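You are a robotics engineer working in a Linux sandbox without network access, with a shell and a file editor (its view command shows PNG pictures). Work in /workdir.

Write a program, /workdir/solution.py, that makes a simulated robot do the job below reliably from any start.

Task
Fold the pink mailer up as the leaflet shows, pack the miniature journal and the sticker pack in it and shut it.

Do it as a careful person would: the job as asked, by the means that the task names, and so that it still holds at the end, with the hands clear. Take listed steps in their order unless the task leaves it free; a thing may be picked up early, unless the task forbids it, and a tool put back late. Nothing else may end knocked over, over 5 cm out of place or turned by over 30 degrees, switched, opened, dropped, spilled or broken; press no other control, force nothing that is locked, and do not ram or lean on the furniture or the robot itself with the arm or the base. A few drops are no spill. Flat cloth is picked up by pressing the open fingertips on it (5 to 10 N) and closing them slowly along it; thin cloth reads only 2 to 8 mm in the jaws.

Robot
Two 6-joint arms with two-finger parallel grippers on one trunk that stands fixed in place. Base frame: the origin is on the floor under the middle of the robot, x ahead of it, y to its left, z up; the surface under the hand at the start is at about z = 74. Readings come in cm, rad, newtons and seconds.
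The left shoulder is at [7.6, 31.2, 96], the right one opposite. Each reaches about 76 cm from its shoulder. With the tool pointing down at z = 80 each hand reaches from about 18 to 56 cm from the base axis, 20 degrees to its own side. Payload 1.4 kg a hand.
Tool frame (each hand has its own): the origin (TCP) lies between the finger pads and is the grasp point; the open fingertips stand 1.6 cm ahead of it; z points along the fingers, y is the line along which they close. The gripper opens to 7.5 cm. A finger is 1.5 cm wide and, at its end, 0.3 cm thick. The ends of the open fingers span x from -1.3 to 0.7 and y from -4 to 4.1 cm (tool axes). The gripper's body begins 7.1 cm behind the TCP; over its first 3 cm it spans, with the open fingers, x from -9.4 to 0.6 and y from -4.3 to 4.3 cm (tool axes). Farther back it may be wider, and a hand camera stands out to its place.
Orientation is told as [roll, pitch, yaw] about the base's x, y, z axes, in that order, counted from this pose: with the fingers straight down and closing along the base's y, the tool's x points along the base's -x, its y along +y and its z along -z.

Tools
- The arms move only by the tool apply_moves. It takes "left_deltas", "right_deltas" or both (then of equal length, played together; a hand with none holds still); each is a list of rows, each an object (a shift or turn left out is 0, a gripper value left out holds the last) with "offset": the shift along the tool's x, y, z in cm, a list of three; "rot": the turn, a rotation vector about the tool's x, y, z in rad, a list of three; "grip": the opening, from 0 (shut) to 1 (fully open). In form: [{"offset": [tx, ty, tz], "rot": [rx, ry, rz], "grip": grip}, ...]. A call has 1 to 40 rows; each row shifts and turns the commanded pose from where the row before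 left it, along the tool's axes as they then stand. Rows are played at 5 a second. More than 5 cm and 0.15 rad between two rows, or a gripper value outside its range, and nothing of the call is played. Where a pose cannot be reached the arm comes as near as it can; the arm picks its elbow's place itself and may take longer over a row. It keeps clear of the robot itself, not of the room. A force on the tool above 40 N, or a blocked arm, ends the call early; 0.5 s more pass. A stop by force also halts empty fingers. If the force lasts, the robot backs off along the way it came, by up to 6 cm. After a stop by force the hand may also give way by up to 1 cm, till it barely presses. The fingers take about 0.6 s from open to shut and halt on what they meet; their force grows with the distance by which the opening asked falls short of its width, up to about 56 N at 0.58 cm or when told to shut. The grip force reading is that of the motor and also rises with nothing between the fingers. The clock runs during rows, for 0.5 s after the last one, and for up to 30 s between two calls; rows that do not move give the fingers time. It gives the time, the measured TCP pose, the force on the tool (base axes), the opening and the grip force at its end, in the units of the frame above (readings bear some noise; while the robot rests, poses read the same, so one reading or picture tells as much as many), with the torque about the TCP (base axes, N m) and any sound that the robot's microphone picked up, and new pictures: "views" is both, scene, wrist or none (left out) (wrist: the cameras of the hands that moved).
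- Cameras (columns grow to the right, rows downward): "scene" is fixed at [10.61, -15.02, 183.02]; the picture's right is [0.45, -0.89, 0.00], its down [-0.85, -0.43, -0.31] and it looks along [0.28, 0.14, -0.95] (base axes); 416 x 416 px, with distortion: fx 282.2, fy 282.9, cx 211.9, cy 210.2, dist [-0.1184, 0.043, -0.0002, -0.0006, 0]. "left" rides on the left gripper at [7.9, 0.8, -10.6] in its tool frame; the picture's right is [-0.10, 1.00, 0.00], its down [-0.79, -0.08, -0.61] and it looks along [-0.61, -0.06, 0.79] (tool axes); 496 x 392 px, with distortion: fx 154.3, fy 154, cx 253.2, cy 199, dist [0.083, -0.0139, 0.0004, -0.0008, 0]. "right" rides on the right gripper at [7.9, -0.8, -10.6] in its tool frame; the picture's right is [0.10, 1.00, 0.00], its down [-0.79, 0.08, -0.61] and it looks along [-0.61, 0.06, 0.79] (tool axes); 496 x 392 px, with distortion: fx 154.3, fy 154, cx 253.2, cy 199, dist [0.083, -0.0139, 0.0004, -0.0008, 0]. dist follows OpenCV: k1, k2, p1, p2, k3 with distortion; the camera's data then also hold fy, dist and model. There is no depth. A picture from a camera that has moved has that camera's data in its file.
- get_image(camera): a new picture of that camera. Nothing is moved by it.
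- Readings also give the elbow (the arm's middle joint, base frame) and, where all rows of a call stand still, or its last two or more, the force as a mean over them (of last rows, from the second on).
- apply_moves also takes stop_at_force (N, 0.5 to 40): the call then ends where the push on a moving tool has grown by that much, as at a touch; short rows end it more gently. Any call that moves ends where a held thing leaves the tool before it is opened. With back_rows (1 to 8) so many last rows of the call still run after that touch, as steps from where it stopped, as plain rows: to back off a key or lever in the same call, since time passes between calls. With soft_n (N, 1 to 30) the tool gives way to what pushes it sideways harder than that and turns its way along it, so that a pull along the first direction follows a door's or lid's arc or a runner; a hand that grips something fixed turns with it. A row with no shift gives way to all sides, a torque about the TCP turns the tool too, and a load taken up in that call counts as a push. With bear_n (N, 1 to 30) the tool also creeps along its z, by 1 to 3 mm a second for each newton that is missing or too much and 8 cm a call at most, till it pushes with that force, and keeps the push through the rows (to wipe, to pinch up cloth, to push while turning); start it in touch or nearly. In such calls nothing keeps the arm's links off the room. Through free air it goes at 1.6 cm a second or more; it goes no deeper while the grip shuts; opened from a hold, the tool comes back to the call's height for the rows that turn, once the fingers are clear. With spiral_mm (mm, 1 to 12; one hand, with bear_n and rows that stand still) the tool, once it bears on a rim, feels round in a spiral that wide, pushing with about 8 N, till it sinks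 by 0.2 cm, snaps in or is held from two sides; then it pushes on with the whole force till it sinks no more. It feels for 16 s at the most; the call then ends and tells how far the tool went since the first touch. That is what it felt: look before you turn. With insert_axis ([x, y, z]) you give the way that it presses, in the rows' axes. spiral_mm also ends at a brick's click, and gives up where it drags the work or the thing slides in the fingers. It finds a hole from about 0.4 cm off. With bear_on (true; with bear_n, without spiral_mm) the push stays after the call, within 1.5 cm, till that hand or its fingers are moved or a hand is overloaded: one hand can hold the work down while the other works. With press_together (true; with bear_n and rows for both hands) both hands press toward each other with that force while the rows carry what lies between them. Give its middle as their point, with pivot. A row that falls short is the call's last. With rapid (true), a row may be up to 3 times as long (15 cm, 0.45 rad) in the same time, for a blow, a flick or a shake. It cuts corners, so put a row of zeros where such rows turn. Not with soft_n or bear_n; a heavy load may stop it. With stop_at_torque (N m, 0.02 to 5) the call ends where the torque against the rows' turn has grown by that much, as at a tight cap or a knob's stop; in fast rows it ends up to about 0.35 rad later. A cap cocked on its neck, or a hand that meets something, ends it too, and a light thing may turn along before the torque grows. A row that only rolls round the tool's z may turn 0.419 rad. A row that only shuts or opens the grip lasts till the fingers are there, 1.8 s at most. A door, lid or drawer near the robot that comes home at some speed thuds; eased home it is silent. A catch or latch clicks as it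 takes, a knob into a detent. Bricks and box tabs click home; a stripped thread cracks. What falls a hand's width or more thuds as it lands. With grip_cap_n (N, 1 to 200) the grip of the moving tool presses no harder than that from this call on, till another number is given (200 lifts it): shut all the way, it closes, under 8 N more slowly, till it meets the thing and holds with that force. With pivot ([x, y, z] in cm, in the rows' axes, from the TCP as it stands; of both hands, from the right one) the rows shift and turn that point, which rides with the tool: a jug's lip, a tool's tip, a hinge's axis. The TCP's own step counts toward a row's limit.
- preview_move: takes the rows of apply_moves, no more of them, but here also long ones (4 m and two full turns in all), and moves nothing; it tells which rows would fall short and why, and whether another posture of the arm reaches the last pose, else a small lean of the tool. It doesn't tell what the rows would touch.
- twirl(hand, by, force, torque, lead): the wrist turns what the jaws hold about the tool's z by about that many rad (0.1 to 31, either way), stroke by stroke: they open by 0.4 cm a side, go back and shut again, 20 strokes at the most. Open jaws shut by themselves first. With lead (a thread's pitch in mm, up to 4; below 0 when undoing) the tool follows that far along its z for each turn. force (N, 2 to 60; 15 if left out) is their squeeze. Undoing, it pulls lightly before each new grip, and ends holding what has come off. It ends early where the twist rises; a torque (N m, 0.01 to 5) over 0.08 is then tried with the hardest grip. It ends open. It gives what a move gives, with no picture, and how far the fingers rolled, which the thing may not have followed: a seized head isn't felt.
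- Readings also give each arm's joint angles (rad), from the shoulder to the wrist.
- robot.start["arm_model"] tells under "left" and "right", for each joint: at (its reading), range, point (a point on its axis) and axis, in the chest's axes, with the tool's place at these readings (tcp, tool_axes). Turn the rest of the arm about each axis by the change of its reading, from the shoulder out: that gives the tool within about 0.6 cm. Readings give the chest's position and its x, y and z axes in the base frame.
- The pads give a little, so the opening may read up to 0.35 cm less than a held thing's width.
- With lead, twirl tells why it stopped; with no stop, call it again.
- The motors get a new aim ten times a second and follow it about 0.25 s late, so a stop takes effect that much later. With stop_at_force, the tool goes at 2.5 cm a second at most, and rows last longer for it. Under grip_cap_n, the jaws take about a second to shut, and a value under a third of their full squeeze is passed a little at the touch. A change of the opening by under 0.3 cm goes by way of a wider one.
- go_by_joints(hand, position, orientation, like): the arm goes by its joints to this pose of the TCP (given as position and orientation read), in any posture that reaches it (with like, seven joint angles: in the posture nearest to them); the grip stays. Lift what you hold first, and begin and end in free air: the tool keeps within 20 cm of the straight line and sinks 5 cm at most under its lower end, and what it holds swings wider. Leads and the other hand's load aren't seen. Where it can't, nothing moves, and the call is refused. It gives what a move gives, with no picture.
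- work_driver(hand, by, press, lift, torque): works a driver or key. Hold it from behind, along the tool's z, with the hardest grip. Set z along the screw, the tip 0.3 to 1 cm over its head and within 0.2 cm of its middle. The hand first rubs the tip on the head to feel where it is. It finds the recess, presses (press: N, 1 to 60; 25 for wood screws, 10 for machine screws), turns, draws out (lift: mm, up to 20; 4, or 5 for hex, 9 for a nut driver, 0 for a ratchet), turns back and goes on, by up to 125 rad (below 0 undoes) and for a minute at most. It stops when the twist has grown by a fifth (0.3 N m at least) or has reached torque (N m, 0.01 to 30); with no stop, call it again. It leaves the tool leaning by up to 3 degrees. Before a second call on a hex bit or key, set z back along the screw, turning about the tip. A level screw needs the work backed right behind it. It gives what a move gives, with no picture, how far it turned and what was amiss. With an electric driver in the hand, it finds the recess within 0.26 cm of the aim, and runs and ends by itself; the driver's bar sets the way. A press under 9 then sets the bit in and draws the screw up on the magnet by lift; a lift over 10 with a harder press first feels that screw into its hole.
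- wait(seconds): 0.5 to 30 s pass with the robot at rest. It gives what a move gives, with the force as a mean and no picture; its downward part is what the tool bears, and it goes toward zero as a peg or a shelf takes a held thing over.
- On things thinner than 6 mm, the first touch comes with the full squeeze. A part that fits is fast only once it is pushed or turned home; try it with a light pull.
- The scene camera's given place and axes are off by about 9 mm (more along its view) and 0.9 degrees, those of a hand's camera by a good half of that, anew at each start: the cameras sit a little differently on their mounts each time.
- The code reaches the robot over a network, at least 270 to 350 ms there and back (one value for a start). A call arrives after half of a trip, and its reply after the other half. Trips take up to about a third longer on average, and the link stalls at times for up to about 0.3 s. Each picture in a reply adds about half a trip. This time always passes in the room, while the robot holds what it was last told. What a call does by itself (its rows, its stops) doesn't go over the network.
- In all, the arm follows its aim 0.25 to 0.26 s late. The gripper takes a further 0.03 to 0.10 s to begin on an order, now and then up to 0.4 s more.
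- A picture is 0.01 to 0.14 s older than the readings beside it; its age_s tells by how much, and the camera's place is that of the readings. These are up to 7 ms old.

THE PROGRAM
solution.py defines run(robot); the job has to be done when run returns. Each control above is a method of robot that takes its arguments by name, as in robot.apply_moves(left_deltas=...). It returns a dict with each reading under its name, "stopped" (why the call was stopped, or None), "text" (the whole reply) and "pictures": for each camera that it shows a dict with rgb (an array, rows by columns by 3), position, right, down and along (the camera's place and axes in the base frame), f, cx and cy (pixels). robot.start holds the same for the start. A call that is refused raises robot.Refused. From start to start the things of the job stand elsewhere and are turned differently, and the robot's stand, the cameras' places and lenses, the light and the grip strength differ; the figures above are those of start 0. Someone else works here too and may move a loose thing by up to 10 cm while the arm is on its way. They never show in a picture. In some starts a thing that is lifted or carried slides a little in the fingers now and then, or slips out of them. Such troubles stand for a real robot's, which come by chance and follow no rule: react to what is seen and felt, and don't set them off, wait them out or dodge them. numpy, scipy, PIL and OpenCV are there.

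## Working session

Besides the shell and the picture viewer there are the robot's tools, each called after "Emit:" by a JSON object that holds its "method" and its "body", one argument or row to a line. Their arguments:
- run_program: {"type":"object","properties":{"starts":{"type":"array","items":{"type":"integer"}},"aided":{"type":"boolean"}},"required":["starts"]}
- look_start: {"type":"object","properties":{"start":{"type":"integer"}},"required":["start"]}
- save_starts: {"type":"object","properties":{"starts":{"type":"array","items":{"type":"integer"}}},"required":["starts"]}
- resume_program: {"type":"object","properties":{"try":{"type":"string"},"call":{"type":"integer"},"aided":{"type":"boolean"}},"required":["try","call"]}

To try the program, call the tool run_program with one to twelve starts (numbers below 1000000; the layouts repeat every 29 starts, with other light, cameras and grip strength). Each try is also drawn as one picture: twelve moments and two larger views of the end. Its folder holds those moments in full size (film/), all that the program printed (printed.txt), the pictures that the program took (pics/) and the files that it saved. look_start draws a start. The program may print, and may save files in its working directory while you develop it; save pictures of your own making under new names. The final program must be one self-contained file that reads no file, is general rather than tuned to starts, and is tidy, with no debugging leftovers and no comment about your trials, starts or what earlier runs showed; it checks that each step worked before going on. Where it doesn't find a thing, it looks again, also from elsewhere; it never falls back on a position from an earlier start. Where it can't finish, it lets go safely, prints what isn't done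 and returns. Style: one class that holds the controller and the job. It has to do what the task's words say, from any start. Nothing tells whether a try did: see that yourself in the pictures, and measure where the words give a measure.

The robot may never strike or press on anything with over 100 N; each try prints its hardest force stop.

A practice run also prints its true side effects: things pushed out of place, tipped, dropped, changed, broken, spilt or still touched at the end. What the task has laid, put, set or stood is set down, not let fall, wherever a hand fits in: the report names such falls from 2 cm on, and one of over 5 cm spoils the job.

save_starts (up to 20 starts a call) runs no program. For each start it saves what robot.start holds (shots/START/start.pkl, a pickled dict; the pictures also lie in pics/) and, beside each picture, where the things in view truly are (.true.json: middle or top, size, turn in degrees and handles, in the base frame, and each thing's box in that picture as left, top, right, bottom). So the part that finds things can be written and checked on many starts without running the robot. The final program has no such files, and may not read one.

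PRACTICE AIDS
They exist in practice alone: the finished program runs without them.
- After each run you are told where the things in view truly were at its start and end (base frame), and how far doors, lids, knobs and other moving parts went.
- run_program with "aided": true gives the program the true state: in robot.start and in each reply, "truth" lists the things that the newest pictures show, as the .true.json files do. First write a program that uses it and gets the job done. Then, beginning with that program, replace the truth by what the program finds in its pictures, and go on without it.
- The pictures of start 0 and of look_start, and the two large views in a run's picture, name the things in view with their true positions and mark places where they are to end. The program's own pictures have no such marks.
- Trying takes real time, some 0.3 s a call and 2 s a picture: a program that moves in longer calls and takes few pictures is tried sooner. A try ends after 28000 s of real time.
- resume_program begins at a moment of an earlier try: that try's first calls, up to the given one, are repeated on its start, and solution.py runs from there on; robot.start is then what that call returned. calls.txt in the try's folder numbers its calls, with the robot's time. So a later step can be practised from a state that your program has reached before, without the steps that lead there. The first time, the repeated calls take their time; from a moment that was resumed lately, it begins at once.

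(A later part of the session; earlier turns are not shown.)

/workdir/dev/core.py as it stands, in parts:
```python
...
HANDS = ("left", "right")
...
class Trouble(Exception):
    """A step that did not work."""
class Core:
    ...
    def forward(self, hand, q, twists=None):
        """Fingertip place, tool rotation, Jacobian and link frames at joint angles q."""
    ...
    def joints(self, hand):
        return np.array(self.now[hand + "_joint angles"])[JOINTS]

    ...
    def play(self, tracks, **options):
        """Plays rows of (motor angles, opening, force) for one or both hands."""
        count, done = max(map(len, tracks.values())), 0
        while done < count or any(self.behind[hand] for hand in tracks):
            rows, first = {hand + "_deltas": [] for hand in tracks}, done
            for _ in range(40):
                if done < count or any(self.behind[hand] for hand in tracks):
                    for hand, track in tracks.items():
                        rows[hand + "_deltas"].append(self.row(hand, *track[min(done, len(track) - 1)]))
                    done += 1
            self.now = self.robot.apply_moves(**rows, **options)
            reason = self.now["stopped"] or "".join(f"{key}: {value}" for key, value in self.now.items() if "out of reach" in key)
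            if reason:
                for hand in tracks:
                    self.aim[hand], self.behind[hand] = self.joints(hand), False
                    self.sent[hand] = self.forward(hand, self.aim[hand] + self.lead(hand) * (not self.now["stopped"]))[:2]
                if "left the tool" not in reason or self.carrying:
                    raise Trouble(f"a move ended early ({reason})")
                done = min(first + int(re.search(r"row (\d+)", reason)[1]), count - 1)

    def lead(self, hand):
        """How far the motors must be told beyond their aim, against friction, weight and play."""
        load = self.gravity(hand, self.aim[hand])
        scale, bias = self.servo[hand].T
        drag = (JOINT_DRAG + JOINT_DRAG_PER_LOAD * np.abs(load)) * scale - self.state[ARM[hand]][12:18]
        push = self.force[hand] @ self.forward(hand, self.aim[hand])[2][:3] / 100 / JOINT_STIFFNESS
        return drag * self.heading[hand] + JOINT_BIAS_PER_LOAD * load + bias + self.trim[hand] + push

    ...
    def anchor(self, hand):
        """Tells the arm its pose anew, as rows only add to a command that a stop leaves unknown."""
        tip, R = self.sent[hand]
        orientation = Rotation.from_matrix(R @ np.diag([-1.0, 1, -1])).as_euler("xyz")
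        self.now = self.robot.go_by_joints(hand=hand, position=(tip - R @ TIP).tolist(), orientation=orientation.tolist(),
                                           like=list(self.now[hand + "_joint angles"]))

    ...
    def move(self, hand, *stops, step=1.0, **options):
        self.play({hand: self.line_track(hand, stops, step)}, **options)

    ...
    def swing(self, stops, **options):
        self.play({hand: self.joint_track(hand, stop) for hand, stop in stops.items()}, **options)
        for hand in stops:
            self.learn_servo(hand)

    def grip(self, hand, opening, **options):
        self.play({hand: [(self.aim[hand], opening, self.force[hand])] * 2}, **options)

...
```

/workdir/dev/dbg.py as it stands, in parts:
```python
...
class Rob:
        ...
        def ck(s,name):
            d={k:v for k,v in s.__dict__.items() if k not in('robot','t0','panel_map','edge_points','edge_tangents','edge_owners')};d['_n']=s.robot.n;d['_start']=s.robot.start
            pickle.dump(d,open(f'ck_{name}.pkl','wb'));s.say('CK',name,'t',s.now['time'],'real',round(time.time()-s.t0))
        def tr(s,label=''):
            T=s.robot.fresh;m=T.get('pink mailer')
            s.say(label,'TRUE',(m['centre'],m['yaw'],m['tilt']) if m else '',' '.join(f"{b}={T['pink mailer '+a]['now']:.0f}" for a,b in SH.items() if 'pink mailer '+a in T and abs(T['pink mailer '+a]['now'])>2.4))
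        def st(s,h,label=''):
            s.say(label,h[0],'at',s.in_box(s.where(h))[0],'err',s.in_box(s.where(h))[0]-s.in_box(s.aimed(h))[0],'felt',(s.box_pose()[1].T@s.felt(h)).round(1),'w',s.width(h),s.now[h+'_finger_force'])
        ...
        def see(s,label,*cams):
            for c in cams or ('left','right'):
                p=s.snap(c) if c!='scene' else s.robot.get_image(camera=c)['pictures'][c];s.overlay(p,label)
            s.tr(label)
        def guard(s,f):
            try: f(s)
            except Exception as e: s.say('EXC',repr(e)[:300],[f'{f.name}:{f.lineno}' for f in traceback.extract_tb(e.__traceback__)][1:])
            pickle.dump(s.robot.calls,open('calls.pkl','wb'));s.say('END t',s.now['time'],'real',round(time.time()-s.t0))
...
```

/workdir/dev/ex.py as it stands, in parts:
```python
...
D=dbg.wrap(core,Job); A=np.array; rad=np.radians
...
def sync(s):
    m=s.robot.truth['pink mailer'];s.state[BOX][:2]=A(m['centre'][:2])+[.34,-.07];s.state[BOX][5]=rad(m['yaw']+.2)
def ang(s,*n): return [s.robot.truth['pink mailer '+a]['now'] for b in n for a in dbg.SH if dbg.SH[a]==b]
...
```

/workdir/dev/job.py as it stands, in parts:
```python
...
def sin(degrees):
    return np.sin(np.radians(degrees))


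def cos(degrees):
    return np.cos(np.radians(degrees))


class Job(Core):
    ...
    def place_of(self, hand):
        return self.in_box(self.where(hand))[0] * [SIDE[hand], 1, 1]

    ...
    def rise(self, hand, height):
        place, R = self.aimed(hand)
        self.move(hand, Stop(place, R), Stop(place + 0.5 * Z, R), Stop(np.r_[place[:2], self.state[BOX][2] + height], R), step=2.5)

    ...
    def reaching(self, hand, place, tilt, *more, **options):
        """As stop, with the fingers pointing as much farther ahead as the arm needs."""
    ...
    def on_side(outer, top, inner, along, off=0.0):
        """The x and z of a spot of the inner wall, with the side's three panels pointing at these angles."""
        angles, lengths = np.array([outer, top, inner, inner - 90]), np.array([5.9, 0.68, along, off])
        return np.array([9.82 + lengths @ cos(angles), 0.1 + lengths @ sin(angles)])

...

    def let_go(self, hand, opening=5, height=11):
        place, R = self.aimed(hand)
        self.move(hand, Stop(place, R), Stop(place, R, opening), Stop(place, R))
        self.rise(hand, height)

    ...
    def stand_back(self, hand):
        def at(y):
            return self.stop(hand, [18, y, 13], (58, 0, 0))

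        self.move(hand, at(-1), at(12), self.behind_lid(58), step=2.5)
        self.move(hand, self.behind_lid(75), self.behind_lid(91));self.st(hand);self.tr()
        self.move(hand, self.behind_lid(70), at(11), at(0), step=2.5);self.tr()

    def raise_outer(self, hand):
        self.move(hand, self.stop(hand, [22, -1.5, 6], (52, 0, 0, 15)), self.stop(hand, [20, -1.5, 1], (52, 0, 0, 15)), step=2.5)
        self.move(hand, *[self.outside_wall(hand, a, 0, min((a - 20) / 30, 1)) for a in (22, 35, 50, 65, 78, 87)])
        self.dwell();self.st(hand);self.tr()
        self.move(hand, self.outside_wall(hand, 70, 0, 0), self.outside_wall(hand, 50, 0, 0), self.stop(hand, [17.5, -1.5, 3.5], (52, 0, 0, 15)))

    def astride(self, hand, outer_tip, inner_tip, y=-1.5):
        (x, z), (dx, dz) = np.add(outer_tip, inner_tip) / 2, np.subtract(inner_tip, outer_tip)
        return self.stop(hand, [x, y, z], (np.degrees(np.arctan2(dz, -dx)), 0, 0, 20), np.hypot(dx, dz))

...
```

```bash
cd /workdir; dev/L; dev/V 2 0.6 0
```

```text
/workdir/runs/051_start1
[197]  r at [ 5.17 -5.84  2.35] err [ 0.14  0.05 -0.26] felt [ -0.   -0.3 -14.5] w 0.21 52.3
[197]  TRUE ([40.8, 0.0, 74.1], -90.0, 0) F=90 B=70 Lt=16 Rfe=77 Rbe=73 Rw=8
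[201]  TRUE ([40.8, 0.0, 74.1], -91.0, 0) F=90 B=70 Lfe=138 Lt=16 Lw=18 Rfe=77 Rbe=73
[202]  TRUE ([40.8, 0.0, 74.1], -91.0, 0) F=90 B=70 Lfe=81 Lt=16 Lw=18 Rfe=77 Rbe=73
[206]  TRUE ([40.8, 0.0, 74.2], -91.0, 0) F=90 B=61 lid=6 Lfe=81 Lbe=129 Lt=16 Lw=18 Rfe=77 Rbe=73
[207]  TRUE ([40.8, 0.0, 74.1], -91.0, 0) F=90 B=63 Lfe=81 Lbe=75 Lt=16 Lw=18 Rfe=77 Rbe=73
[207] CK ears t 550.6 real 48
[210]  l at [-18.76  -2.12   2.65] err [ 0.14 -0.12 -0.15] felt [-1.6 -0.3  1.6] w 0.2 56.7
[210]  TRUE ([40.9, 0.0, 74.1], -91.0, 0) F=90 B=63 Lfe=81 Lbe=75 Lo=8 Lt=22 Li=5 Rfe=77 Rbe=73
[212]  l at [-14.84  -2.13   3.92] err [-0.07 -0.13  0.06] felt [ 0.   0.2 -0.2] w 0.2 56.7
[212]  TRUE ([40.9, -0.1, 74.2], -91.0, 0) F=90 B=63 Lfe=81 Lbe=75 Lo=4 Lt=91 Li=11 Lw=18 Rfe=77 Rbe=73
[213]  TRUE ([40.9, -0.1, 74.2], -91.0, 0) F=90 B=63 Lfe=81 Lbe=75 Lt=52 Lw=18 Rfe=77 Rbe=73
[213] CK creased t 572.1 real 72
[216]  l at [-9.78 -0.68  6.36] err [0.52 0.82 1.88] felt [ 1.9 -0.4 -3.4] w 0.0 38.4
[216]  TRUE ([41.5, -1.0, 74.1], -94.0, 0) F=90 B=64 Lfe=89 Lbe=89 Lo=82 Lt=66 Lw=18 Rfe=77 Rbe=73
[217]  TRUE ([41.5, -1.0, 74.2], -94.0, 0) F=90 B=64 Lfe=86 Lbe=75 Lo=43 Lt=55 Rfe=77 Rbe=73
[217] CK outer t 588.2 real 91
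[218] EXC Trouble('the left hand cannot reach [53.4 17.8 87.1]') ['exp:8', 'stand_back:177', 'move:321', 'line_track:303']
[218] END t 589.9 real 92
```

```bash
cd /workdir; python3 - <<'E'
s=open('dev/job.py').read()
s=s.replace("            return self.stop(hand, [18, y, 13], (58, 0, 0))","            return self.reaching(hand, [18, y, 13], (58, 0, 0))")
a=s.index('    def raise_outer');b=s.index('    def astride')
s=s[:a]+'''    ROLL = [((20, 45, 45), None, 1.0), ((45, 72, 74), None, 1.0), ((70, 100, 103), (13.4, 6.8), 1.2),
            ((86, 120, 124), (11.7, 6.1), 1.5), ((88, 150, 156), (11, 5), 2), ((88, 172, 185), (10.6, 4.3), 2.5),
            ((88, 175, 200), (10.4, 4), 3), ((88, 175, 215), (10.3, 3.3), 3), ((89, 175, 232), (10.2, 2.6), 3),
            ((89, 175, 250), (10.1, 2), 3), ((90, 178, 266), (10, 1.6), 3)]

    def rolling(self, hand, angles, outer_tip, force):
        tip = self.on_side(*angles, 4.3, 0.2)
        stop = self.astride(hand, tip + [0.0057, -0.0082] if outer_tip is None else outer_tip, tip)
        push = force * np.array([-max(sin(angles[2]), 0), 0, cos(angles[2])])
        return stop._replace(force=self.stop(hand, 0 * Z, (0, 0, 0), 0, push).force)

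'''+s[b:]
open('dev/job.py','w').write(s)
E
cat > solution.py <<'E'
import sys; sys.path.insert(0,'/workdir/dev')
from ex import *
I=np.interp
def exp(s):
    h='left';o='right';s.stand_back(h);s.ck('stood')
    at=lambda x,z:s.stop(h,[x,-1.5,z],(55,0,0,20),ground=True)
    s.move(h,at(24,6),at(23.5,.2),step=2.5);s.move(h,at(20.6,.2),at(20,1.5));s.st(h);s.tr()
    for k in s.ROLL:
        s.move(h,s.rolling(h,*k),step=.6);s.st(h,k[0]);s.tr()
    s.see('a',h);s.ck('tent')
    for z,w in ((1.4,.9),(.7,.75)):
        s.move(h,s.stop(h,[9.48,-1.5,z],(0,0,0,20),w),step=.3);s.st(h,w);s.tr()
    s.grip(h,0);s.st(h);s.see('b',h);s.grip(h,2.5);s.tr();s.ck('sq')
    s.rise(h,9);s.see('rolled');s.ck('rolled')
def run(robot): D(robot,'/workdir/runs/051_start1/ck_ears.pkl').guard(exp)
E
```

```text
(no output)
```

Emit:
{"method": "resume_program", "body": {
  "try": "051_start1",
  "call": 207,
  "aided": true
}}

```text
start 1: the program ran to its end; ended at 605 s after 28 calls; force stops 0; side effects: mailer front is still touched; picture: runs/052_start1/film.png
truly, at the start (base frame, cm): pink mailer middle [37.6, -0.7, 74.1], turned -84.0 degrees; miniature journal middle [31.5, 42.5, 74.9], turned 28.0 degrees; pink mailer inside top [38.0, -0.7, 74.3], turned -84.0 degrees; sticker pack middle [26.7, -28.2, 74.8], turned 44.0 degrees; pink mailer right front ear middle [30.2, -13.7, 74.1], turned to -0.0 degrees (shut 90.0, open 0.0); pink mailer left inner wall middle [35.6, 18.5, 74.1], turned to 0.0 degrees (shut 90.0, open 0.0); pink mailer left wall top middle [35.9, 15.3, 74.1], turned to 0.0 degrees (shut 90.0, open 0.0); pink mailer left outer wall middle [36.2, 12.0, 74.1], turned to -0.0 degrees (shut 90.0, open 0.0); pink mailer right outer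 wall middle [38.9, -13.4, 74.1], turned to -0.0 degrees (shut 90.0, open 0.0); pink mailer right wall top middle [39.2, -16.7, 74.1], turned to 0.0 degrees (shut 90.0, open 0.0); pink mailer right inner wall middle [39.6, -19.9, 74.1], turned to 0.0 degrees (shut 90.0, open 0.0); pink mailer left front ear middle [27.6, 10.4, 74.1], turned to -0.0 degrees (shut 90.0, open 0.0); pink mailer left back ear middle [45.0, 12.2, 74.1], turned to 0.0 degrees (shut 90.0, open 0.0); pink mailer front wall middle [28.8, -1.6, 74.1], turned to 0.0 degrees (shut 90.0, open 0.0); pink mailer right back ear middle [47.5, -11.8, 74.1], turned to 0.0 degrees (shut 90.0, open 0.0); pink mailer left lid wing middle [54.0, 11.9, 74.1], turned to 0.0 degrees (shut 90.0, open 0.0)
truly, at the end (base frame, cm): pink mailer middle [41.1, 0.3, 74.4], turned -91.0 degrees; miniature journal middle [31.5, 42.5, 74.9], turned 28.0 degrees; pink mailer inside top [41.5, 0.3, 74.6], turned -91.0 degrees; sticker pack middle [26.7, -28.2, 74.8], turned 44.0 degrees; pink mailer left inner wall middle [41.3, 11.1, 81.2], turned to 70.9 degrees (shut 90.0, open 0.0); pink mailer front wall middle [35.2, 0.3, 77.3], turned to 89.7 degrees (shut 90.0, open 0.0); pink mailer right front ear middle [37.6, -9.8, 77.0], turned to 77.0 degrees (shut 90.0, open 0.0); pink mailer left wall top middle [41.3, 13.7, 79.7], turned to 31.8 degrees (shut 90.0, open 0.0); pink mailer left front ear middle [38.0, 9.9, 77.5], turned to 86.6 degrees (shut 90.0, open 0.0); pink mailer left outer wall middle [41.3, 11.9, 77.0], turned to 51.4 degrees (shut 90.0, open 0.0); pink mailer left lid wing middle [48.1, 10.6, 86.4], turned to 17.5 degrees (shut 90.0, open 0.0); pink mailer left back ear middle [45.2, 10.1,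 77.9], turned to 78.8 degrees (shut 90.0, open 0.0); pink mailer right outer wall middle [40.9, -12.5, 74.2], turned to 1.5 degrees (shut 90.0, open 0.0); pink mailer right back ear middle [44.9, -10.1, 77.4], turned to 73.3 degrees (shut 90.0, open 0.0); pink mailer right wall top middle [40.8, -15.8, 74.2], turned to 1.0 degrees (shut 90.0, open 0.0); pink mailer lid middle [48.6, -0.2, 85.9], turned to 5.1 degrees (shut 90.0, open 0.0)
truly, parts that move: pink mailer right front ear turns from 90 (shut) to 0 (open) degrees: -0 at the start, -0 to 77 on the way, 77 at the end; pink mailer left inner wall turns from 90 (shut) to 0 (open) degrees: 0 at the start, 0 to 121.9 on the way, 70.9 at the end; pink mailer left wall top turns from 90 (shut) to 0 (open) degrees: 0 at the start, 0 to 64.6 on the way, 31.8 at the end; pink mailer left outer wall turns from 90 (shut) to 0 (open) degrees: -0 at the start, -0 to 90.5 on the way, 51.4 at the end; pink mailer right outer wall turns from 90 (shut) to 0 (open) degrees: -0 at the start, -0 to 1.5 on the way, 1.5 at the end; pink mailer right wall top turns from 90 (shut) to 0 (open) degrees: 0 at the start, 0 to 1.1 on the way, 1 at the end; pink mailer right inner wall turns from 90 (shut) to 0 (open) degrees: 0 at the start, 0 to 0 on the way, -0 at the end; pink mailer left front ear turns from 90 (shut) to 0 (open) degrees: -0 at the start, -0.7 to 138.1 on the way, 86.6 at the end
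```

```bash
cd /workdir; dev/L; dev/V 2 0.6 0
```

```text
/workdir/runs/052_start1
[209]  l at [-6.01  6.35 13.15] err [-0.01 -0.02  0.14] felt [ 0.5  0.4 -0.5] w 0.0 42.3
[209]  TRUE ([40.8, 0.0, 74.2], -91.0, 0) F=90 B=88 lid=6 Lfe=81 Lbe=75 Lw=18 Rfe=77 Rbe=73 Rw=8
[210]  TRUE ([40.9, 0.0, 74.2], -91.0, 0) F=90 B=83 Lfe=81 Lbe=75 Lt=16 Lw=18 Rfe=77 Rbe=73
[210] CK stood t 560.4 real 11
[212]  l at [-20.02  -1.66   1.86] err [-0.02 -0.16  0.04] felt [ 0.5  0.7 -0. ] w 0.0 41.5
[212]  TRUE ([40.9, 0.0, 74.2], -91.0, 0) F=90 B=83 Lfe=81 Lbe=75 Lo=7 Lt=22 Li=4 Rfe=77 Rbe=73
[213] (20, 45, 45) l at [-19.04  -1.56   5.31] err [-0.   -0.06 -0.18] felt [ 0.4 -0.3  1. ] w 0.0 41.9
[213]  TRUE ([40.9, 0.0, 74.1], -91.0, 0) F=90 B=83 Lfe=81 Lbe=75 Lo=18 Lt=29 Li=6 Lw=18 Rfe=77 Rbe=73
[214] (45, 72, 74) l at [-15.54  -1.32   9.12] err [0.04 0.18 0.12] felt [ 0.7 -0.3  0.1] w 0.0 41.7
[214]  TRUE ([40.9, 0.0, 74.1], -91.0, 0) F=90 B=81 Lfe=86 Lbe=77 Lo=43 Lt=32 Li=8 Lw=18 Rfe=77 Rbe=73
[215] (70, 100, 103) l at [-11.96  -1.38   9.17] err [0.22 0.12 0.49] felt [ 0.9  0.2 -1.2] w 4.45 0.1
[215]  TRUE ([40.9, 0.0, 74.2], -91.0, 0) F=90 B=77 Lfe=88 Lbe=83 Lo=69 Lt=32 Li=8 Lw=18 Rfe=77 Rbe=73
[216] (86, 120, 124) l at [-9.11 -1.56  8.64] err [ 0.57 -0.06  0.47] felt [-0.   0.2 -1.7] w 5.84 0.7
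[216]  TRUE ([40.9, -0.1, 74.2], -91.0, 0) F=90 B=76 Lfe=90 Lbe=89 Lo=89 Lt=30 Li=8 Lw=18 Rfe=77 Rbe=73
[217] (88, 150, 156) l at [-7.69 -1.51  7.04] err [ 0.61 -0.02  0.41] felt [-0.4  0.1 -2.2] w 6.34 0.8
[217]  TRUE ([40.9, -0.1, 74.1], -91.0, 0) F=90 B=77 Lfe=90 Lbe=95 Lo=90 Lt=53 Li=13 Lw=18 Rfe=77 Rbe=73
[218] (88, 172, 185) l at [-7.64 -1.47  5.24] err [0.19 0.03 0.13] felt [-0.1  0.4 -3.6] w 5.77 0.1
[218]  TRUE ([40.9, -0.1, 74.1], -91.0, 0) F=90 B=77 Lfe=90 Lbe=98 Lo=90 Lt=65 Li=34 Lw=18 Rfe=77 Rbe=73
[219] (88, 175, 200) l at [-7.66 -1.5   4.39] err [0.16 0.   0.  ] felt [-0.5 -0.2 -2.2] w 5.23 0.2
[219]  TRUE ([40.9, -0.1, 74.1], -91.0, 0) F=90 B=78 Lfe=90 Lbe=96 Lo=90 Lt=59 Li=56 Lw=18 Rfe=77 Rbe=73
[220] (88, 175, 215) l at [-7.94 -1.59  3.3 ] err [ 0.07 -0.09 -0.23] felt [-0.2 -0.1 -1.5] w 4.42 1.7
[220]  TRUE ([40.9, -0.1, 74.1], -91.0, 0) F=90 B=78 Lfe=89 Lbe=89 Lo=88 Lt=55 Li=79 Lw=18 Rfe=77 Rbe=73
[221] (89, 175, 232) l at [-8.22 -1.53  3.02] err [ 0.11 -0.03  0.32] felt [ 0.3  0.8 -4. ] w 3.74 0.5
[221]  TRUE ([40.9, -0.1, 74.1], -91.0, 0) F=90 B=78 Lfe=89 Lbe=89 Lo=88 Lt=52 Li=91 Lw=18 Rfe=77 Rbe=73
[222] TEXT stopped in row 2 (left hand): the held thing left the tool; the commanded pose is now the measured one
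[223] TEXT stopped in row 1 (left hand): the held thing left the tool; the commanded pose is now the measured one
[224] (89, 175, 250) l at [-8.75 -1.33  2.46] err [0.09 0.17 0.41] felt [ 0.3  0.5 -3.3] w 2.51 2.3
[224]  TRUE ([41.0, -0.1, 74.2], -91.0, 0) F=90 B=80 Lfe=90 Lbe=89 Lo=89 Lt=48 Li=111 Lw=18 Rfe=77 Rbe=73
[225] (90, 178, 266) l at [-9.27 -1.31  2.39] err [0.06 0.19 0.72] felt [ 0.9  0.9 -4.3] w 1.44 9.6
[225]  TRUE ([41.0, -0.1, 74.2], -91.0, 0) F=90 B=80 Lfe=90 Lbe=90 Lo=90 Lt=50 Li=120 Lw=18 Rfe=77 Rbe=73
[226] a TRUE ([41.0, -0.1, 74.2], -91.0, 0) F=90 B=81 Lfe=90 Lbe=90 Lo=90 Lt=50 Li=121 Lw=18 Rfe=77 Rbe=73
[226] CK tent t 588.1 real 43
[227] TEXT stopped in row 2 (left hand): the held thing left the tool; the commanded pose is now the measured one
[228] 0.9 l at [-9.41 -1.22  2.23] err [0.07 0.28 0.83] felt [ 0.7  1.  -4.9] w 0.99 5.2
[228]  TRUE ([41.0, -0.1, 74.2], -91.0, 0) F=90 B=82 Lfe=90 Lbe=90 Lo=90 Lt=57 Li=121 Lw=18 Rfe=77 Rbe=73
[229] 0.75 l at [-9.48 -1.26  2.09] err [-0.    0.24  1.39] felt [ 1.3  2.1 -8.6] w 0.85 28.8
[229]  TRUE ([41.0, -0.1, 74.2], -91.0, 0) F=90 B=82 Lfe=90 Lbe=90 Lo=90 Lt=59 Li=121 Lw=18 Rfe=77 Rbe=73
[230]  l at [-9.5  -1.28  2.05] err [-0.02  0.21  1.35] felt [ 1.3  2.  -8.3] w 0.85 28.2
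[231] b TRUE ([41.0, -0.1, 74.2], -91.0, 0) F=90 B=82 Lfe=90 Lbe=90 Lo=90 Lt=59 Li=120 Lw=18 Rfe=77 Rbe=73
[232]  TRUE ([41.0, -0.1, 74.2], -91.0, 0) F=90 B=82 Lfe=90 Lbe=89 Lo=90 Lt=52 Li=112 Lw=18 Rfe=77 Rbe=73
[232] CK sq t 601.3 real 58
[235] rolled TRUE ([41.1, 0.3, 74.4], -91.0, 1) F=90 lid=5 Lfe=87 Lbe=79 Lo=52 Lt=32 Li=71 Lw=18 Rfe=77 Rbe=73
[235] CK rolled t 603.9 real 63
[235] END t 603.9 real 63
```

```bash
cd /workdir; sed -i 's/(np.degrees(np.arctan2(dz, -dx)), 0, 0, 20)/(np.degrees(np.arctan2(dz, -dx)), 0, 0, 28)/' dev/job.py; cat > solution.py <<'E'
import sys; sys.path.insert(0,'/workdir/dev')
from ex import *
def exp(s):
    h='left';o='right'
    def at(z,w,f=0): return s.stop(h,[9.48,-1.3,z],(0,0,0,28),w,-f*Z)
    def ea(x,z,w,f=0): return s.stop(o,[x,1,z],(0,0,0,35),w,-f*Z)
    s.move(h,at(2.2,2),at(3.3,2),step=.6);s.grip(h,0,grip_cap_n=10);s.st(h);s.tr()
    s.let_go(o);s.tr();s.swing({o:ea(10.4,9,5)});s.move(o,ea(10.4,2.4,5),step=2);s.move(o,ea(9.5,2.4,1),step=.3);s.see('e',o)
    s.grip(o,0,grip_cap_n=6);s.st(o);s.tr()
    for z,f in ((2,3),(1.5,6),(1,8)): s.move(o,ea(9.5,z,0,f),step=.2);s.st(o,z);s.tr()
    s.grip(o,0,grip_cap_n=200);s.st(o);s.see('e',o);s.ck('two')
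    s.grip(h,2);s.tr();s.grip(h,0,grip_cap_n=10);s.st(h);s.tr()
    for z,f in ((3.1,2),(2.9,4),(2.6,6),(2.3,8),(1.5,10)):
        s.move(h,at(z,0,f),step=.2);s.st(h,z);s.tr()
    s.let_go(h,2.5,9);s.see('rolled');s.ck('rolled')
def run(robot): D(robot,'/workdir/runs/052_start1/ck_sq.pkl').guard(exp)
E
```

```text
(no output)
```

Emit:
{"method": "resume_program", "body": {
  "try": "052_start1",
  "call": 232,
  "aided": true
}}

```text
start 1: the program ran to its end; ended at 642 s after 25 calls; force stops 0; side effects: mailer is still touched; mailer left side is still touched; mailer left inner is still touched; picture: runs/053_start1/film.png
truly, at the start (base frame, cm): pink mailer middle [37.6, -0.7, 74.1], turned -84.0 degrees; miniature journal middle [31.5, 42.5, 74.9], turned 28.0 degrees; pink mailer inside top [38.0, -0.7, 74.3], turned -84.0 degrees; sticker pack middle [26.7, -28.2, 74.8], turned 44.0 degrees; pink mailer right front ear middle [30.2, -13.7, 74.1], turned to -0.0 degrees (shut 90.0, open 0.0); pink mailer left inner wall middle [35.6, 18.5, 74.1], turned to 0.0 degrees (shut 90.0, open 0.0); pink mailer left wall top middle [35.9, 15.3, 74.1], turned to 0.0 degrees (shut 90.0, open 0.0); pink mailer left outer wall middle [36.2, 12.0, 74.1], turned to -0.0 degrees (shut 90.0, open 0.0); pink mailer right outer wall middle [38.9, -13.4, 74.1], turned to -0.0 degrees (shut 90.0, open 0.0); pink mailer right wall top middle [39.2, -16.7, 74.1], turned to 0.0 degrees (shut 90.0, open 0.0); pink mailer right inner wall middle [39.6, -19.9, 74.1], turned to 0.0 degrees (shut 90.0, open 0.0); pink mailer left front ear middle [27.6, 10.4, 74.1], turned to -0.0 degrees (shut 90.0, open 0.0); pink mailer left back ear middle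 [45.0, 12.2, 74.1], turned to 0.0 degrees (shut 90.0, open 0.0); pink mailer front wall middle [28.8, -1.6, 74.1], turned to 0.0 degrees (shut 90.0, open 0.0); pink mailer right back ear middle [47.5, -11.8, 74.1], turned to 0.0 degrees (shut 90.0, open 0.0); pink mailer left lid wing middle [54.0, 11.9, 74.1], turned to 0.0 degrees (shut 90.0, open 0.0)
truly, at the end (base frame, cm): pink mailer middle [40.8, 1.2, 78.4], turned -94.0 degrees; miniature journal middle [31.5, 42.5, 74.9], turned 28.0 degrees; pink mailer inside top [41.2, 1.1, 78.5], turned -94.0 degrees; sticker pack middle [26.7, -28.2, 74.8], turned 44.0 degrees; pink mailer left front ear middle [38.4, 9.7, 84.4], turned to 89.4 degrees (shut 90.0, open 0.0); pink mailer left outer wall middle [41.9, 10.0, 83.6], turned to 89.3 degrees (shut 90.0, open 0.0); pink mailer left inner wall middle [42.0, 8.4, 83.9], turned to 112.6 degrees (shut 90.0, open 0.0); pink mailer left wall top middle [42.5, 9.0, 86.6], turned to 47.3 degrees (shut 90.0, open 0.0); pink mailer right outer wall middle [40.1, -11.3, 75.7], turned to 7.4 degrees (shut 90.0, open 0.0); pink mailer right front ear middle [37.1, -9.4, 79.7], turned to 75.5 degrees (shut 90.0, open 0.0); pink mailer right wall top middle [40.0, -14.6, 75.3], turned to 3.1 degrees (shut 90.0, open 0.0); pink mailer front wall middle [35.2, 0.5, 82.4], turned to 82.9 degrees (shut 90.0, open 0.0); pink mailer back wall middle [47.5, 0.4, 80.0], turned to 82.3 degrees (shut 90.0, open 0.0); pink mailer right inner wall middle [39.9, -17.8, 75.2], turned to 2.9 degrees (shut 90.0, open 0.0); pink mailer right lid wing middle [48.9, -12.3, 85.6], turned to 7.8 degrees (shut 90.0, open 0.0); pink mailer left lid wing middle [49.8, 8.6, 90.9], turned to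 17.5 degrees (shut 90.0, open 0.0)
truly, parts that move: pink mailer right front ear turns from 90 (shut) to 0 (open) degrees: -0 at the start, -0 to 77 on the way, 75.5 at the end; pink mailer left inner wall turns from 90 (shut) to 0 (open) degrees: 0 at the start, 0 to 121.9 on the way, 112.6 at the end; pink mailer left wall top turns from 90 (shut) to 0 (open) degrees: 0 at the start, 0 to 64.6 on the way, 47.3 at the end; pink mailer left outer wall turns from 90 (shut) to 0 (open) degrees: -0 at the start, -0 to 90.5 on the way, 89.3 at the end; pink mailer right outer wall turns from 90 (shut) to 0 (open) degrees: -0 at the start, -0 to 9.1 on the way, 7.4 at the end; pink mailer right wall top turns from 90 (shut) to 0 (open) degrees: 0 at the start, 0 to 3.7 on the way, 3.1 at the end; pink mailer right inner wall turns from 90 (shut) to 0 (open) degrees: 0 at the start, 0 to 3.2 on the way, 2.9 at the end; pink mailer left front ear turns from 90 (shut) to 0 (open) degrees: -0 at the start, -0 to 90.1 on the way, 89.4 at the end
```

```bash
cd /workdir; dev/L; dev/V 2 0.6 0
```

```text
/workdir/runs/053_start1
[234]  l at [-9.94 -1.7   3.15] err [-0.45 -0.4  -0.15] felt [ 0.7  0.5 -0.7] w 0.99 6.4
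[234]  TRUE ([40.8, 0.5, 74.5], -91.0, 2) F=91 B=82 lid=5 Lfe=90 Lbe=90 Lo=90 Lt=56 Li=122 Lw=18 Rfe=77 Rbe=73
[236]  TRUE ([41.1, 0.3, 75.4], -91.0, 2) F=91 B=82 lid=5 Lfe=90 Lbe=90 Lo=90 Lt=58 Li=121 Lw=18 Rfe=77 Rw=8
[240] e TRUE ([41.2, 0.4, 75.3], -90.0, 2) F=91 B=82 lid=5 Lfe=90 Lbe=90 Lo=90 Lt=60 Li=120 Rfe=77 Rbe=73 Rw=8
[241]  r at [5.92 3.45 7.15] err [-3.58  2.45  4.75] felt [  1.9   5.8 -16.1] w 0.0 40.1
[241]  TRUE ([41.2, 0.4, 75.3], -90.0, 2) F=91 B=82 lid=5 Lfe=90 Lbe=90 Lo=90 Lt=60 Li=120 Rfe=77 Rbe=73 Rw=8
[242] 2 r at [6.1  3.05 6.01] err [-3.4   2.04  4.01] felt [  1.8   5.7 -17.4] w 0.0 39.9
[242]  TRUE ([41.2, 0.4, 75.4], -90.0, 2) F=91 B=82 lid=5 Lfe=90 Lbe=90 Lo=90 Lt=60 Li=120 Rfe=77 Rbe=73 Rw=8
[243] 1.5 r at [6.58 2.22 4.39] err [-2.92  1.21  2.88] felt [  1.9   5.3 -17.5] w 0.0 39.9
[243]  TRUE ([41.2, 0.3, 75.4], -90.0, 2) F=91 B=82 Lfe=90 Lbe=90 Lo=90 Lt=60 Li=120 Rfe=77 Rbe=73 Rw=8
[244] 1 r at [7.08 1.34 2.99] err [-2.42  0.33  1.99] felt [  1.7   5.6 -18. ] w 0.0 40.3
[244]  TRUE ([41.2, 0.3, 75.4], -90.0, 2) F=91 B=82 Lfe=90 Lbe=90 Lo=90 Lt=60 Li=120 Rfe=77 Rbe=73 Rw=8
[245]  r at [7.11 1.31 2.91] err [-2.39  0.3   1.91] felt [  1.8   5.5 -17.5] w 0.0 39.6
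[246] e TRUE ([41.2, 0.3, 75.4], -90.0, 2) F=91 B=82 Lfe=90 Lbe=90 Lo=90 Lt=60 Li=120 Rfe=77 Rbe=73 Rw=8
[246] CK two t 625.4 real 35
[247]  TRUE ([41.0, 0.7, 74.8], -91.0, 4) F=86 B=82 Lfe=90 Lbe=89 Lo=90 Lt=49 Li=114 Rfe=77 Rbe=73 Rw=8
[248]  l at [-9.66 -1.38  3.97] err [-0.18 -0.08  0.67] felt [ 1.2  2.2 -5.7] w 0.97 7.9
[248]  TRUE ([40.9, 0.2, 74.8], -91.0, 4) F=86 B=82 Lfe=90 Lbe=90 Lo=90 Lt=55 Li=122 Rfe=77 Rbe=73 Rw=8
[249] 3.1 l at [-9.58 -1.32  3.91] err [-0.1  -0.02  0.81] felt [ 1.2  2.5 -8.4] w 0.95 6.4
[249]  TRUE ([41.1, 0.1, 74.7], -91.0, 4) F=86 B=82 Lfe=90 Lbe=90 Lo=90 Lt=57 Li=121 Rfe=77 Rbe=73 Rw=8
[250] 2.9 l at [-9.37 -1.15  3.45] err [0.11 0.15 0.55] felt [ 0.6  1.3 -8.1] w 0.83 31.0
[250]  TRUE ([41.3, -0.2, 74.5], -91.0, 3) F=86 B=82 Lfe=90 Lbe=90 Lo=90 Lt=59 Li=121 Rfe=77 Rbe=73 Rw=8
[251] 2.6 l at [-9.38 -1.09  3.12] err [0.1  0.21 0.52] felt [ 0.5  0.8 -9.3] w 0.85 31.3
[251]  TRUE ([41.6, -0.3, 74.3], -91.0, 1) F=86 B=82 Lfe=90 Lbe=90 Lo=90 Lt=59 Li=121 Rfe=77 Rbe=73 Rw=8
[252] 2.3 l at [-9.33 -1.21  2.93] err [0.15 0.09 0.63] felt [  0.6   1.6 -12.7] w 0.83 30.9
[252]  TRUE ([41.6, -0.2, 74.1], -91.0, 0) F=86 B=82 Lfe=90 Lbe=90 Lo=90 Lt=59 Li=120 Rfe=77 Rbe=73 Rw=8
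[253] 1.5 l at [-9.35 -1.17  2.9 ] err [0.13 0.13 1.4 ] felt [  1.5   3.8 -20.4] w 0.85 31.0
[253]  TRUE ([41.6, -0.2, 74.1], -91.0, 0) F=86 B=82 Lfe=90 Lbe=90 Lo=90 Lt=60 Li=120 Rfe=77 Rbe=73 Rw=8
[257] rolled TRUE ([40.8, 1.2, 78.4], -94.0, 18) F=83 B=82 Lfe=89 Lbe=89 Lo=89 Lt=47 Li=113 Rfe=76 Rbe=73 Ro=7 Rt=3 Ri=3
[257] CK rolled t 640.6 real 58
[257] END t 640.6 real 58
```

```bash
cd /workdir; dev/V 3 0.5 '024' '0256'; dev/C 053_start1 two right 0 10
```

```text
0 apply_moves ['l5'] [ 4.53 -5.75  2.7 ] [-0.44  0.01 -0.9 ] [ 1. -1.  1.] 0.21 52.3
1 apply_moves ['l2'] [ 4.59 -5.65  2.73] [-0.44  0.01 -0.9 ] [1. 0. 0.] 0.21 52.3
2 apply_moves ['r3'] [ 2.55 -3.51  5.78] [-0.52 -0.08 -0.85] [ 0.  1. -3.] 5.02 0.1
3 apply_moves ['r6'] [ 3.25 -3.81 15.89] [-0.55 -0.12 -0.83] [-1. -2. -3.] 5.02 0.0
4 apply_moves ['r21'] [ 7.95  2.95 13.89] [-0.65  0.16 -0.74] [-5.  5. -0.] 5.02 0.0
5 apply_moves ['r4'] [7.54 3.6  7.05] [-0.64  0.14 -0.76] [0. 0. 4.] 5.02 0.1
6 apply_moves ['r4'] [6.02 3.31 7.05] [-0.65  0.15 -0.75] [ 6. -5.  0.] 0.97 0.1
8 apply_moves ['r2'] [5.93 3.43 7.15] [-0.65  0.15 -0.75] [ 5. -4.  2.] 0.0 40.1
9 apply_moves ['r3'] [6.09 3.07 6.03] [-0.63  0.13 -0.76] [ 2. -0.  3.] 0.0 39.9
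```

View /workdir/view/a.png

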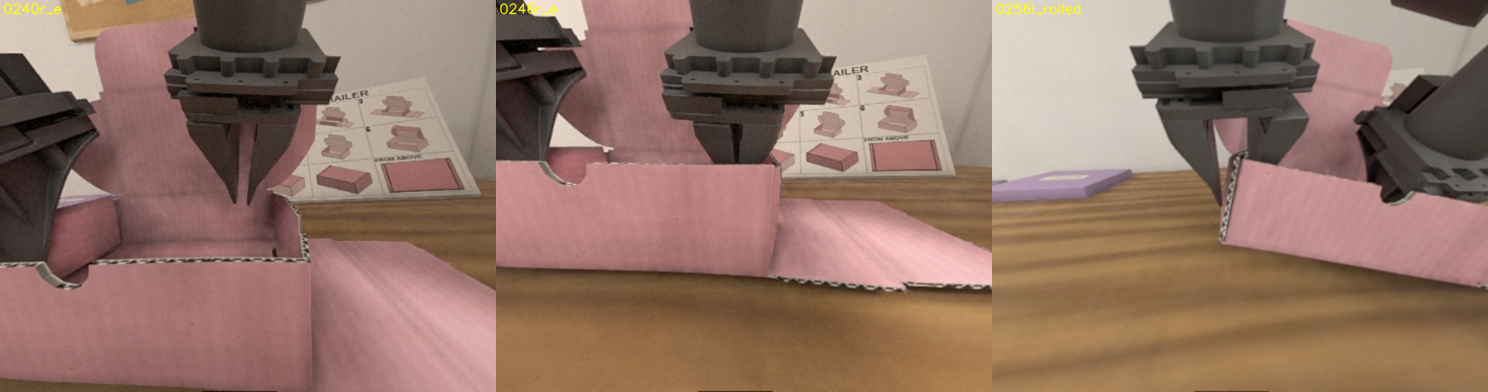

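```bash
cd /workdir; sed -n 268,297p dev/core.py; grep -n "anchor" -r dev/*.py | head; python3 - <<'E'
import pickle
C=pickle.load(open('/workdir/runs/052_start1/calls.pkl','rb'))
for i,(n,k,o) in enumerate(C[11:22]):
    if 'right_position' in o: print(i+11,list(k),o['right_position'],o['right_contact_force'],o['stopped'])
E
grep -l preview runs/*/solution.py; grep -h -i -m3 "preview" runs/0[0-3]*/log.txt | head -5
```

```text
    def felt(self, hand):
        """The force that the fingertips exert, by how far the joints give."""
        weights = 1 / (JOINT_SCATTER * JOINT_STIFFNESS)
        levers = self.forward(hand, self.aim[hand])[2][:3].T / 100 * weights[:, None]
        return self.force[hand] + np.linalg.lstsq(levers, (self.joint_miss(hand) + self.trim[hand]) / JOINT_SCATTER, rcond=None)[0]

    def row(self, hand, q, opening, force):
        self.heading[hand] = np.clip(self.heading[hand] + (q - self.aim[hand]) / 0.005, -1, 1)
        self.trim[hand] *= np.exp(-np.abs(q - self.aim[hand]) / 0.05)
        self.aim[hand], self.opening[hand], self.force[hand] = q, opening, force
        (tip0, R0), (tip1, R1) = self.sent[hand], self.forward(hand, q + self.lead(hand))[:2]
        offset, rot = R0.T @ (tip1 - R1 @ TIP - tip0) + TIP, turn_of(R0.T @ R1)
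        excess = max(1, np.linalg.norm(offset) / 4.8, np.linalg.norm(rot) / 0.145)
        offset, rot = np.round(offset / excess, 2), np.round(rot / excess, 3)
        self.behind[hand] = excess > 1
        self.sent[hand] = tip0 + R0 @ (offset - TIP + turn(rot) @ TIP), R0 @ turn(rot)
        return dict(offset=offset.tolist(), rot=rot.tolist(), grip=float(np.clip(opening / FULL_OPENING, 0, 1)))

    def anchor(self, hand):
        """Tells the arm its pose anew, as rows only add to a command that a stop leaves unknown."""
        tip, R = self.sent[hand]
        orientation = Rotation.from_matrix(R @ np.diag([-1.0, 1, -1])).as_euler("xyz")
        self.now = self.robot.go_by_joints(hand=hand, position=(tip - R @ TIP).tolist(), orientation=orientation.tolist(),
                                           like=list(self.now[hand + "_joint angles"]))

    def line_track(self, hand, stops, step):
        """Rows that lead the fingertips in straight lines through the stops."""
        last, q, track = Stop(*self.aimed(hand), self.opening[hand], self.force[hand]), self.aim[hand], []
        for stop in stops:
            stop = stop._replace(opening=last.opening) if stop.opening is None else stop
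dev/core.py:286:    def anchor(self, hand):
11 ['left_deltas'] [34.97, -5.44, 77.69] [-2.8, 0.3, 16.9] None
12 ['left_deltas'] [34.97, -5.44, 77.69] [-1.3, -0.4, 17.1] None
13 ['left_deltas'] [34.98, -5.44, 77.69] [-2.6, -1.3, 17.2] None
14 ['left_deltas'] [35.0, -5.24, 77.9] [-1.8, 0.0, 2.3] stopped in row 2 (left hand): the held thing left the tool; the commanded pose is now the measured one
15 ['left_deltas'] [35.0, -5.15, 77.95] [-0.5, -0.3, 0.6] stopped in row 1 (left hand): the held thing left the tool; the commanded pose is now the measured one
16 ['left_deltas'] [35.01, -5.2, 77.94] [0.1, -0.7, 0.1] None
17 ['left_deltas'] [35.02, -5.22, 77.93] [0.5, 0.5, 0.3] None
19 ['left_deltas'] [35.07, -5.2, 77.96] [-0.5, -0.6, 0.6] stopped in row 2 (left hand): the held thing left the tool; the commanded pose is now the measured one
20 ['left_deltas'] [35.07, -5.2, 77.96] [-0.3, 0.2, -0.5] None
21 ['left_deltas'] [35.07, -5.21, 77.96] [-0.4, 1.0, -0.5] None
runs/004_start14/solution.py
```

```bash
cd /workdir; python3 - <<'E'
s=open('dev/core.py').read()
a=s.index('            if reason:\n');b=s.index('    def lead')
s=s[:a]+'''            if reason:
                idle = {hand: [(self.aim[hand], self.opening[hand], self.force[hand])] for hand in HANDS if hand not in tracks}
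                for hand in HANDS if self.now["stopped"] else tracks:
                    self.aim[hand], self.behind[hand], self.force[hand] = self.joints(hand), False, np.zeros(3)
                    self.sent[hand] = self.forward(hand, self.aim[hand])[:2]
                if "left the tool" not in reason or self.carrying:
                    for hand in idle if self.now["stopped"] else tracks:
                        self.anchor(hand)
                    raise Trouble(f"a move ended early ({reason})")
                tracks, done = {**tracks, **idle}, min(first + int(re.search(r"row (\\d+)", reason)[1]), count - 1)

'''+s[b:]
open('dev/core.py','w').write(s)
s=open('dev/job.py').read()
s=s.replace('''    def let_go(''','''    def hold_ears(self, hand):
        def at(x, z, opening, force=0):
            return self.stop(hand, [x, 1, z], (0, 0, 0, 35), opening, -force * Z)

        self.swing({hand: at(10.4, 9, 5)})
        self.move(hand, at(10.4, 2.4, 5), step=2)
        self.move(hand, at(9.5, 2.4, 1), step=0.3);self.see('e',hand)
        self.grip(hand, 0, grip_cap_n=6);self.st(hand);self.tr()
        for z, f in ((2, 3), (1.5, 6), (1, 8)): self.move(hand, at(9.5, z, 0, f), step=0.2);self.st(hand,z);self.tr()
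        self.grip(hand, 0, grip_cap_n=200)
        self.move(hand, at(9.5, self.place_of(hand)[2], 0, 14));self.st(hand);self.see('e',hand)

    def let_go(''')
open('dev/job.py','w').write(s)
E
cat > solution.py <<'E'
import sys; sys.path.insert(0,'/workdir/dev')
from ex import *
def exp(s):
    h='left';o='right'
    def at(z,w,f=0): return s.stop(h,[9.48,-1.5,z],(0,0,0,28),w,-f*Z)
    s.let_go(o);s.tr();sync(s);s.hold_ears(o);sync(s);s.ck('two');assert min(ang(s,'F','B'))>86
    u=lambda x,z:s.stop(h,[x,-1.5,z],(55,0,0,20),ground=True)
    s.move(h,u(24,6),u(23.5,.2),step=2.5);s.move(h,u(20.6,.2),u(20,1.5))
    for a,b in ((0,4),(4,6),(6,8),(8,10),(10,11)):
        s.move(h,*[s.rolling(h,*k) for k in s.ROLL[a:b]],step=.6);s.st(h,b);s.tr()
    s.ck('tent')
    for z,w in ((1.4,1.0),(.9,.8)):
        s.move(h,at(z,w,4),step=.3);s.st(h,w);s.tr()
    s.grip(h,0);s.st(h);s.tr();s.grip(h,5);s.tr();s.ck('sq')
def run(robot): D(robot,'/workdir/runs/052_start1/ck_stood.pkl').guard(exp)
E
```

```text
(no output)
```

Emit:
{"method": "resume_program", "body": {
  "try": "052_start1",
  "call": 210,
  "aided": true
}}

```text
start 1: the program ran to its end; ended at 583 s after 13 calls; force stops 0; side effects: mailer right front ear is still touched; mailer right back ear is still touched; picture: runs/054_start1/film.png
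truly, at the start (base frame, cm): pink mailer middle [37.6, -0.7, 74.1], turned -84.0 degrees; miniature journal middle [31.5, 42.5, 74.9], turned 28.0 degrees; pink mailer inside top [38.0, -0.7, 74.3], turned -84.0 degrees; sticker pack middle [26.7, -28.2, 74.8], turned 44.0 degrees; pink mailer right front ear middle [30.2, -13.7, 74.1], turned to -0.0 degrees (shut 90.0, open 0.0); pink mailer left inner wall middle [35.6, 18.5, 74.1], turned to 0.0 degrees (shut 90.0, open 0.0); pink mailer left wall top middle [35.9, 15.3, 74.1], turned to 0.0 degrees (shut 90.0, open 0.0); pink mailer left outer wall middle [36.2, 12.0, 74.1], turned to -0.0 degrees (shut 90.0, open 0.0); pink mailer right outer wall middle [38.9, -13.4, 74.1], turned to -0.0 degrees (shut 90.0, open 0.0); pink mailer right wall top middle [39.2, -16.7, 74.1], turned to 0.0 degrees (shut 90.0, open 0.0); pink mailer right inner wall middle [39.6, -19.9, 74.1], turned to 0.0 degrees (shut 90.0, open 0.0); pink mailer left front ear middle [27.6, 10.4, 74.1], turned to -0.0 degrees (shut 90.0, open 0.0); pink mailer left back ear middle [45.0, 12.2, 74.1], turned to 0.0 degrees (shut 90.0, open 0.0); pink mailer front wall middle [28.8, -1.6, 74.1], turned to 0.0 degrees (shut 90.0, open 0.0); pink mailer right back ear middle [47.5, -11.8, 74.1], turned to 0.0 degrees (shut 90.0, open 0.0); pink mailer left lid wing middle [54.0, 11.9, 74.1], turned to 0.0 degrees (shut 90.0, open 0.0)
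truly, at the end (base frame, cm): pink mailer middle [41.4, 0.1, 74.1], turned -91.0 degrees; pink mailer inside top [41.8, 0.1, 74.3], turned -91.0 degrees; sticker pack middle [26.7, -28.2, 74.8], turned 44.0 degrees; pink mailer right back ear middle [44.4, -9.4, 76.9], turned to 89.7 degrees (shut 90.0, open 0.0); pink mailer right front ear middle [37.6, -9.3, 77.2], turned to 89.9 degrees (shut 90.0, open 0.0); pink mailer right outer wall middle [41.2, -12.7, 74.2], turned to 0.3 degrees (shut 90.0, open 0.0); pink mailer right wall top middle [41.1, -15.9, 74.2], turned to 1.0 degrees (shut 90.0, open 0.0); pink mailer left lid wing middle [45.8, 10.8, 85.8], turned to 17.5 degrees (shut 90.0, open 0.0); pink mailer right inner wall middle [41.1, -19.2, 74.3], turned to -0.0 degrees (shut 90.0, open 0.0); pink mailer right lid wing middle [45.9, -10.8, 85.8], turned to 6.5 degrees (shut 90.0, open 0.0); pink mailer back wall middle [47.1, 0.0, 77.1], turned to 92.3 degrees (shut 90.0, open 0.0); pink mailer front wall middle [35.2, 0.2, 77.1], turned to 83.8 degrees (shut 90.0, open 0.0); pink mailer left inner wall middle [41.7, 19.3, 75.2], turned to 0.8 degrees (shut 90.0, open 0.0); pink mailer left wall top middle [41.6, 16.2, 74.3], turned to 15.8 degrees (shut 90.0, open 0.0); pink mailer left front ear middle [37.9, 10.1, 77.2], turned to 80.8 degrees (shut 90.0, open 0.0); pink mailer lid middle [46.3, 0.1, 85.7], turned to 4.8 degrees (shut 90.0, open 0.0)
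truly, parts that move: pink mailer right front ear turns from 90 (shut) to 0 (open) degrees: -0 at the start, -0 to 90.4 on the way, 89.9 at the end; pink mailer left inner wall turns from 90 (shut) to 0 (open) degrees: 0 at the start, 0 to 0.8 on the way, 0.8 at the end; pink mailer left wall top turns from 90 (shut) to 0 (open) degrees: 0 at the start, 0 to 15.9 on the way, 15.8 at the end; pink mailer left outer wall turns from 90 (shut) to 0 (open) degrees: -0 at the start, -0 to 0.5 on the way, 0.5 at the end; pink mailer right outer wall turns from 90 (shut) to 0 (open) degrees: -0 at the start, -0 to 0.5 on the way, 0.3 at the end; pink mailer right wall top turns from 90 (shut) to 0 (open) degrees: 0 at the start, 0 to 1 on the way, 1 at the end; pink mailer right inner wall turns from 90 (shut) to 0 (open) degrees: 0 at the start, 0 to 0 on the way, -0 at the end; pink mailer left front ear turns from 90 (shut) to 0 (open) degrees: -0 at the start, -0 to 81.1 on the way, 80.8 at the end
```

```bash
cd /workdir; dev/L; dev/V 2 0.6 0
```

```text
/workdir/runs/054_start1
[212]  TRUE ([40.9, 0.0, 74.1], -91.0, 0) F=84 lid=6 Lfe=81 Lbe=75 Lt=16 Lw=18 Rfe=77 Rbe=73 Rw=8
[216] e TRUE ([40.9, 0.3, 74.1], -91.0, 0) F=84 B=82 Lbe=75 Lt=16 Lw=18 Rfe=80 Rbe=81 Rw=8
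[217]  r at [9.64 1.   2.39] err [ 0.14 -0.   -0.01] felt [-0.3  0.1 -0.3] w 0.38 3.7
[217]  TRUE ([41.0, 0.4, 74.1], -91.0, 0) F=83 B=82 Lbe=75 Lt=16 Lw=18 Rfe=84 Rbe=84 Rw=8
[218] 2 r at [9.42 1.03 2.2 ] err [-0.08  0.02  0.2 ] felt [-0.3  0.9 -5. ] w 0.27 9.0
[218]  TRUE ([41.3, 0.2, 74.2], -91.0, 0) F=83 B=82 lid=6 Lt=16 Lw=18 Rfe=90 Rbe=90 Rw=8
[219] 1.5 r at [9.42 0.74 1.33] err [-0.09 -0.26 -0.17] felt [-0.   0.8 -6.6] w 0.29 4.9
[219]  TRUE ([41.4, 0.1, 74.1], -91.0, 0) F=83 B=92 lid=5 Lt=16 Lw=18 Rfe=90 Rbe=90 Rw=6
[220] 1 r at [9.52 0.69 0.69] err [ 0.02 -0.31 -0.32] felt [ 0.1 -0.  -7.4] w 0.31 5.4
[220]  TRUE ([41.4, 0.1, 74.1], -91.0, 0) F=84 B=92 Lfe=81 Lt=16 Lw=18 Rfe=90 Rbe=90 Rw=6
[222]  r at [9.54 0.65 0.61] err [ 0.03 -0.35 -0.1 ] felt [ -0.2   1.  -15.3] w 0.23 56.7
[223] e TRUE ([41.4, 0.1, 74.1], -91.0, 0) F=84 B=92 Lfe=81 Lt=16 Lw=18 Rfe=90 Rbe=90 Rw=6
[223] CK two t 582.3 real 22
[223] EXC AssertionError() ['exp:6']
[223] END t 582.3 real 22
```

```bash
cd /workdir; sed -i '/s.let_go(o)/d; s#052_start1/ck_stood#054_start1/ck_two#' solution.py; dev/V 2 0.7 0
```

```text
(no output)
```

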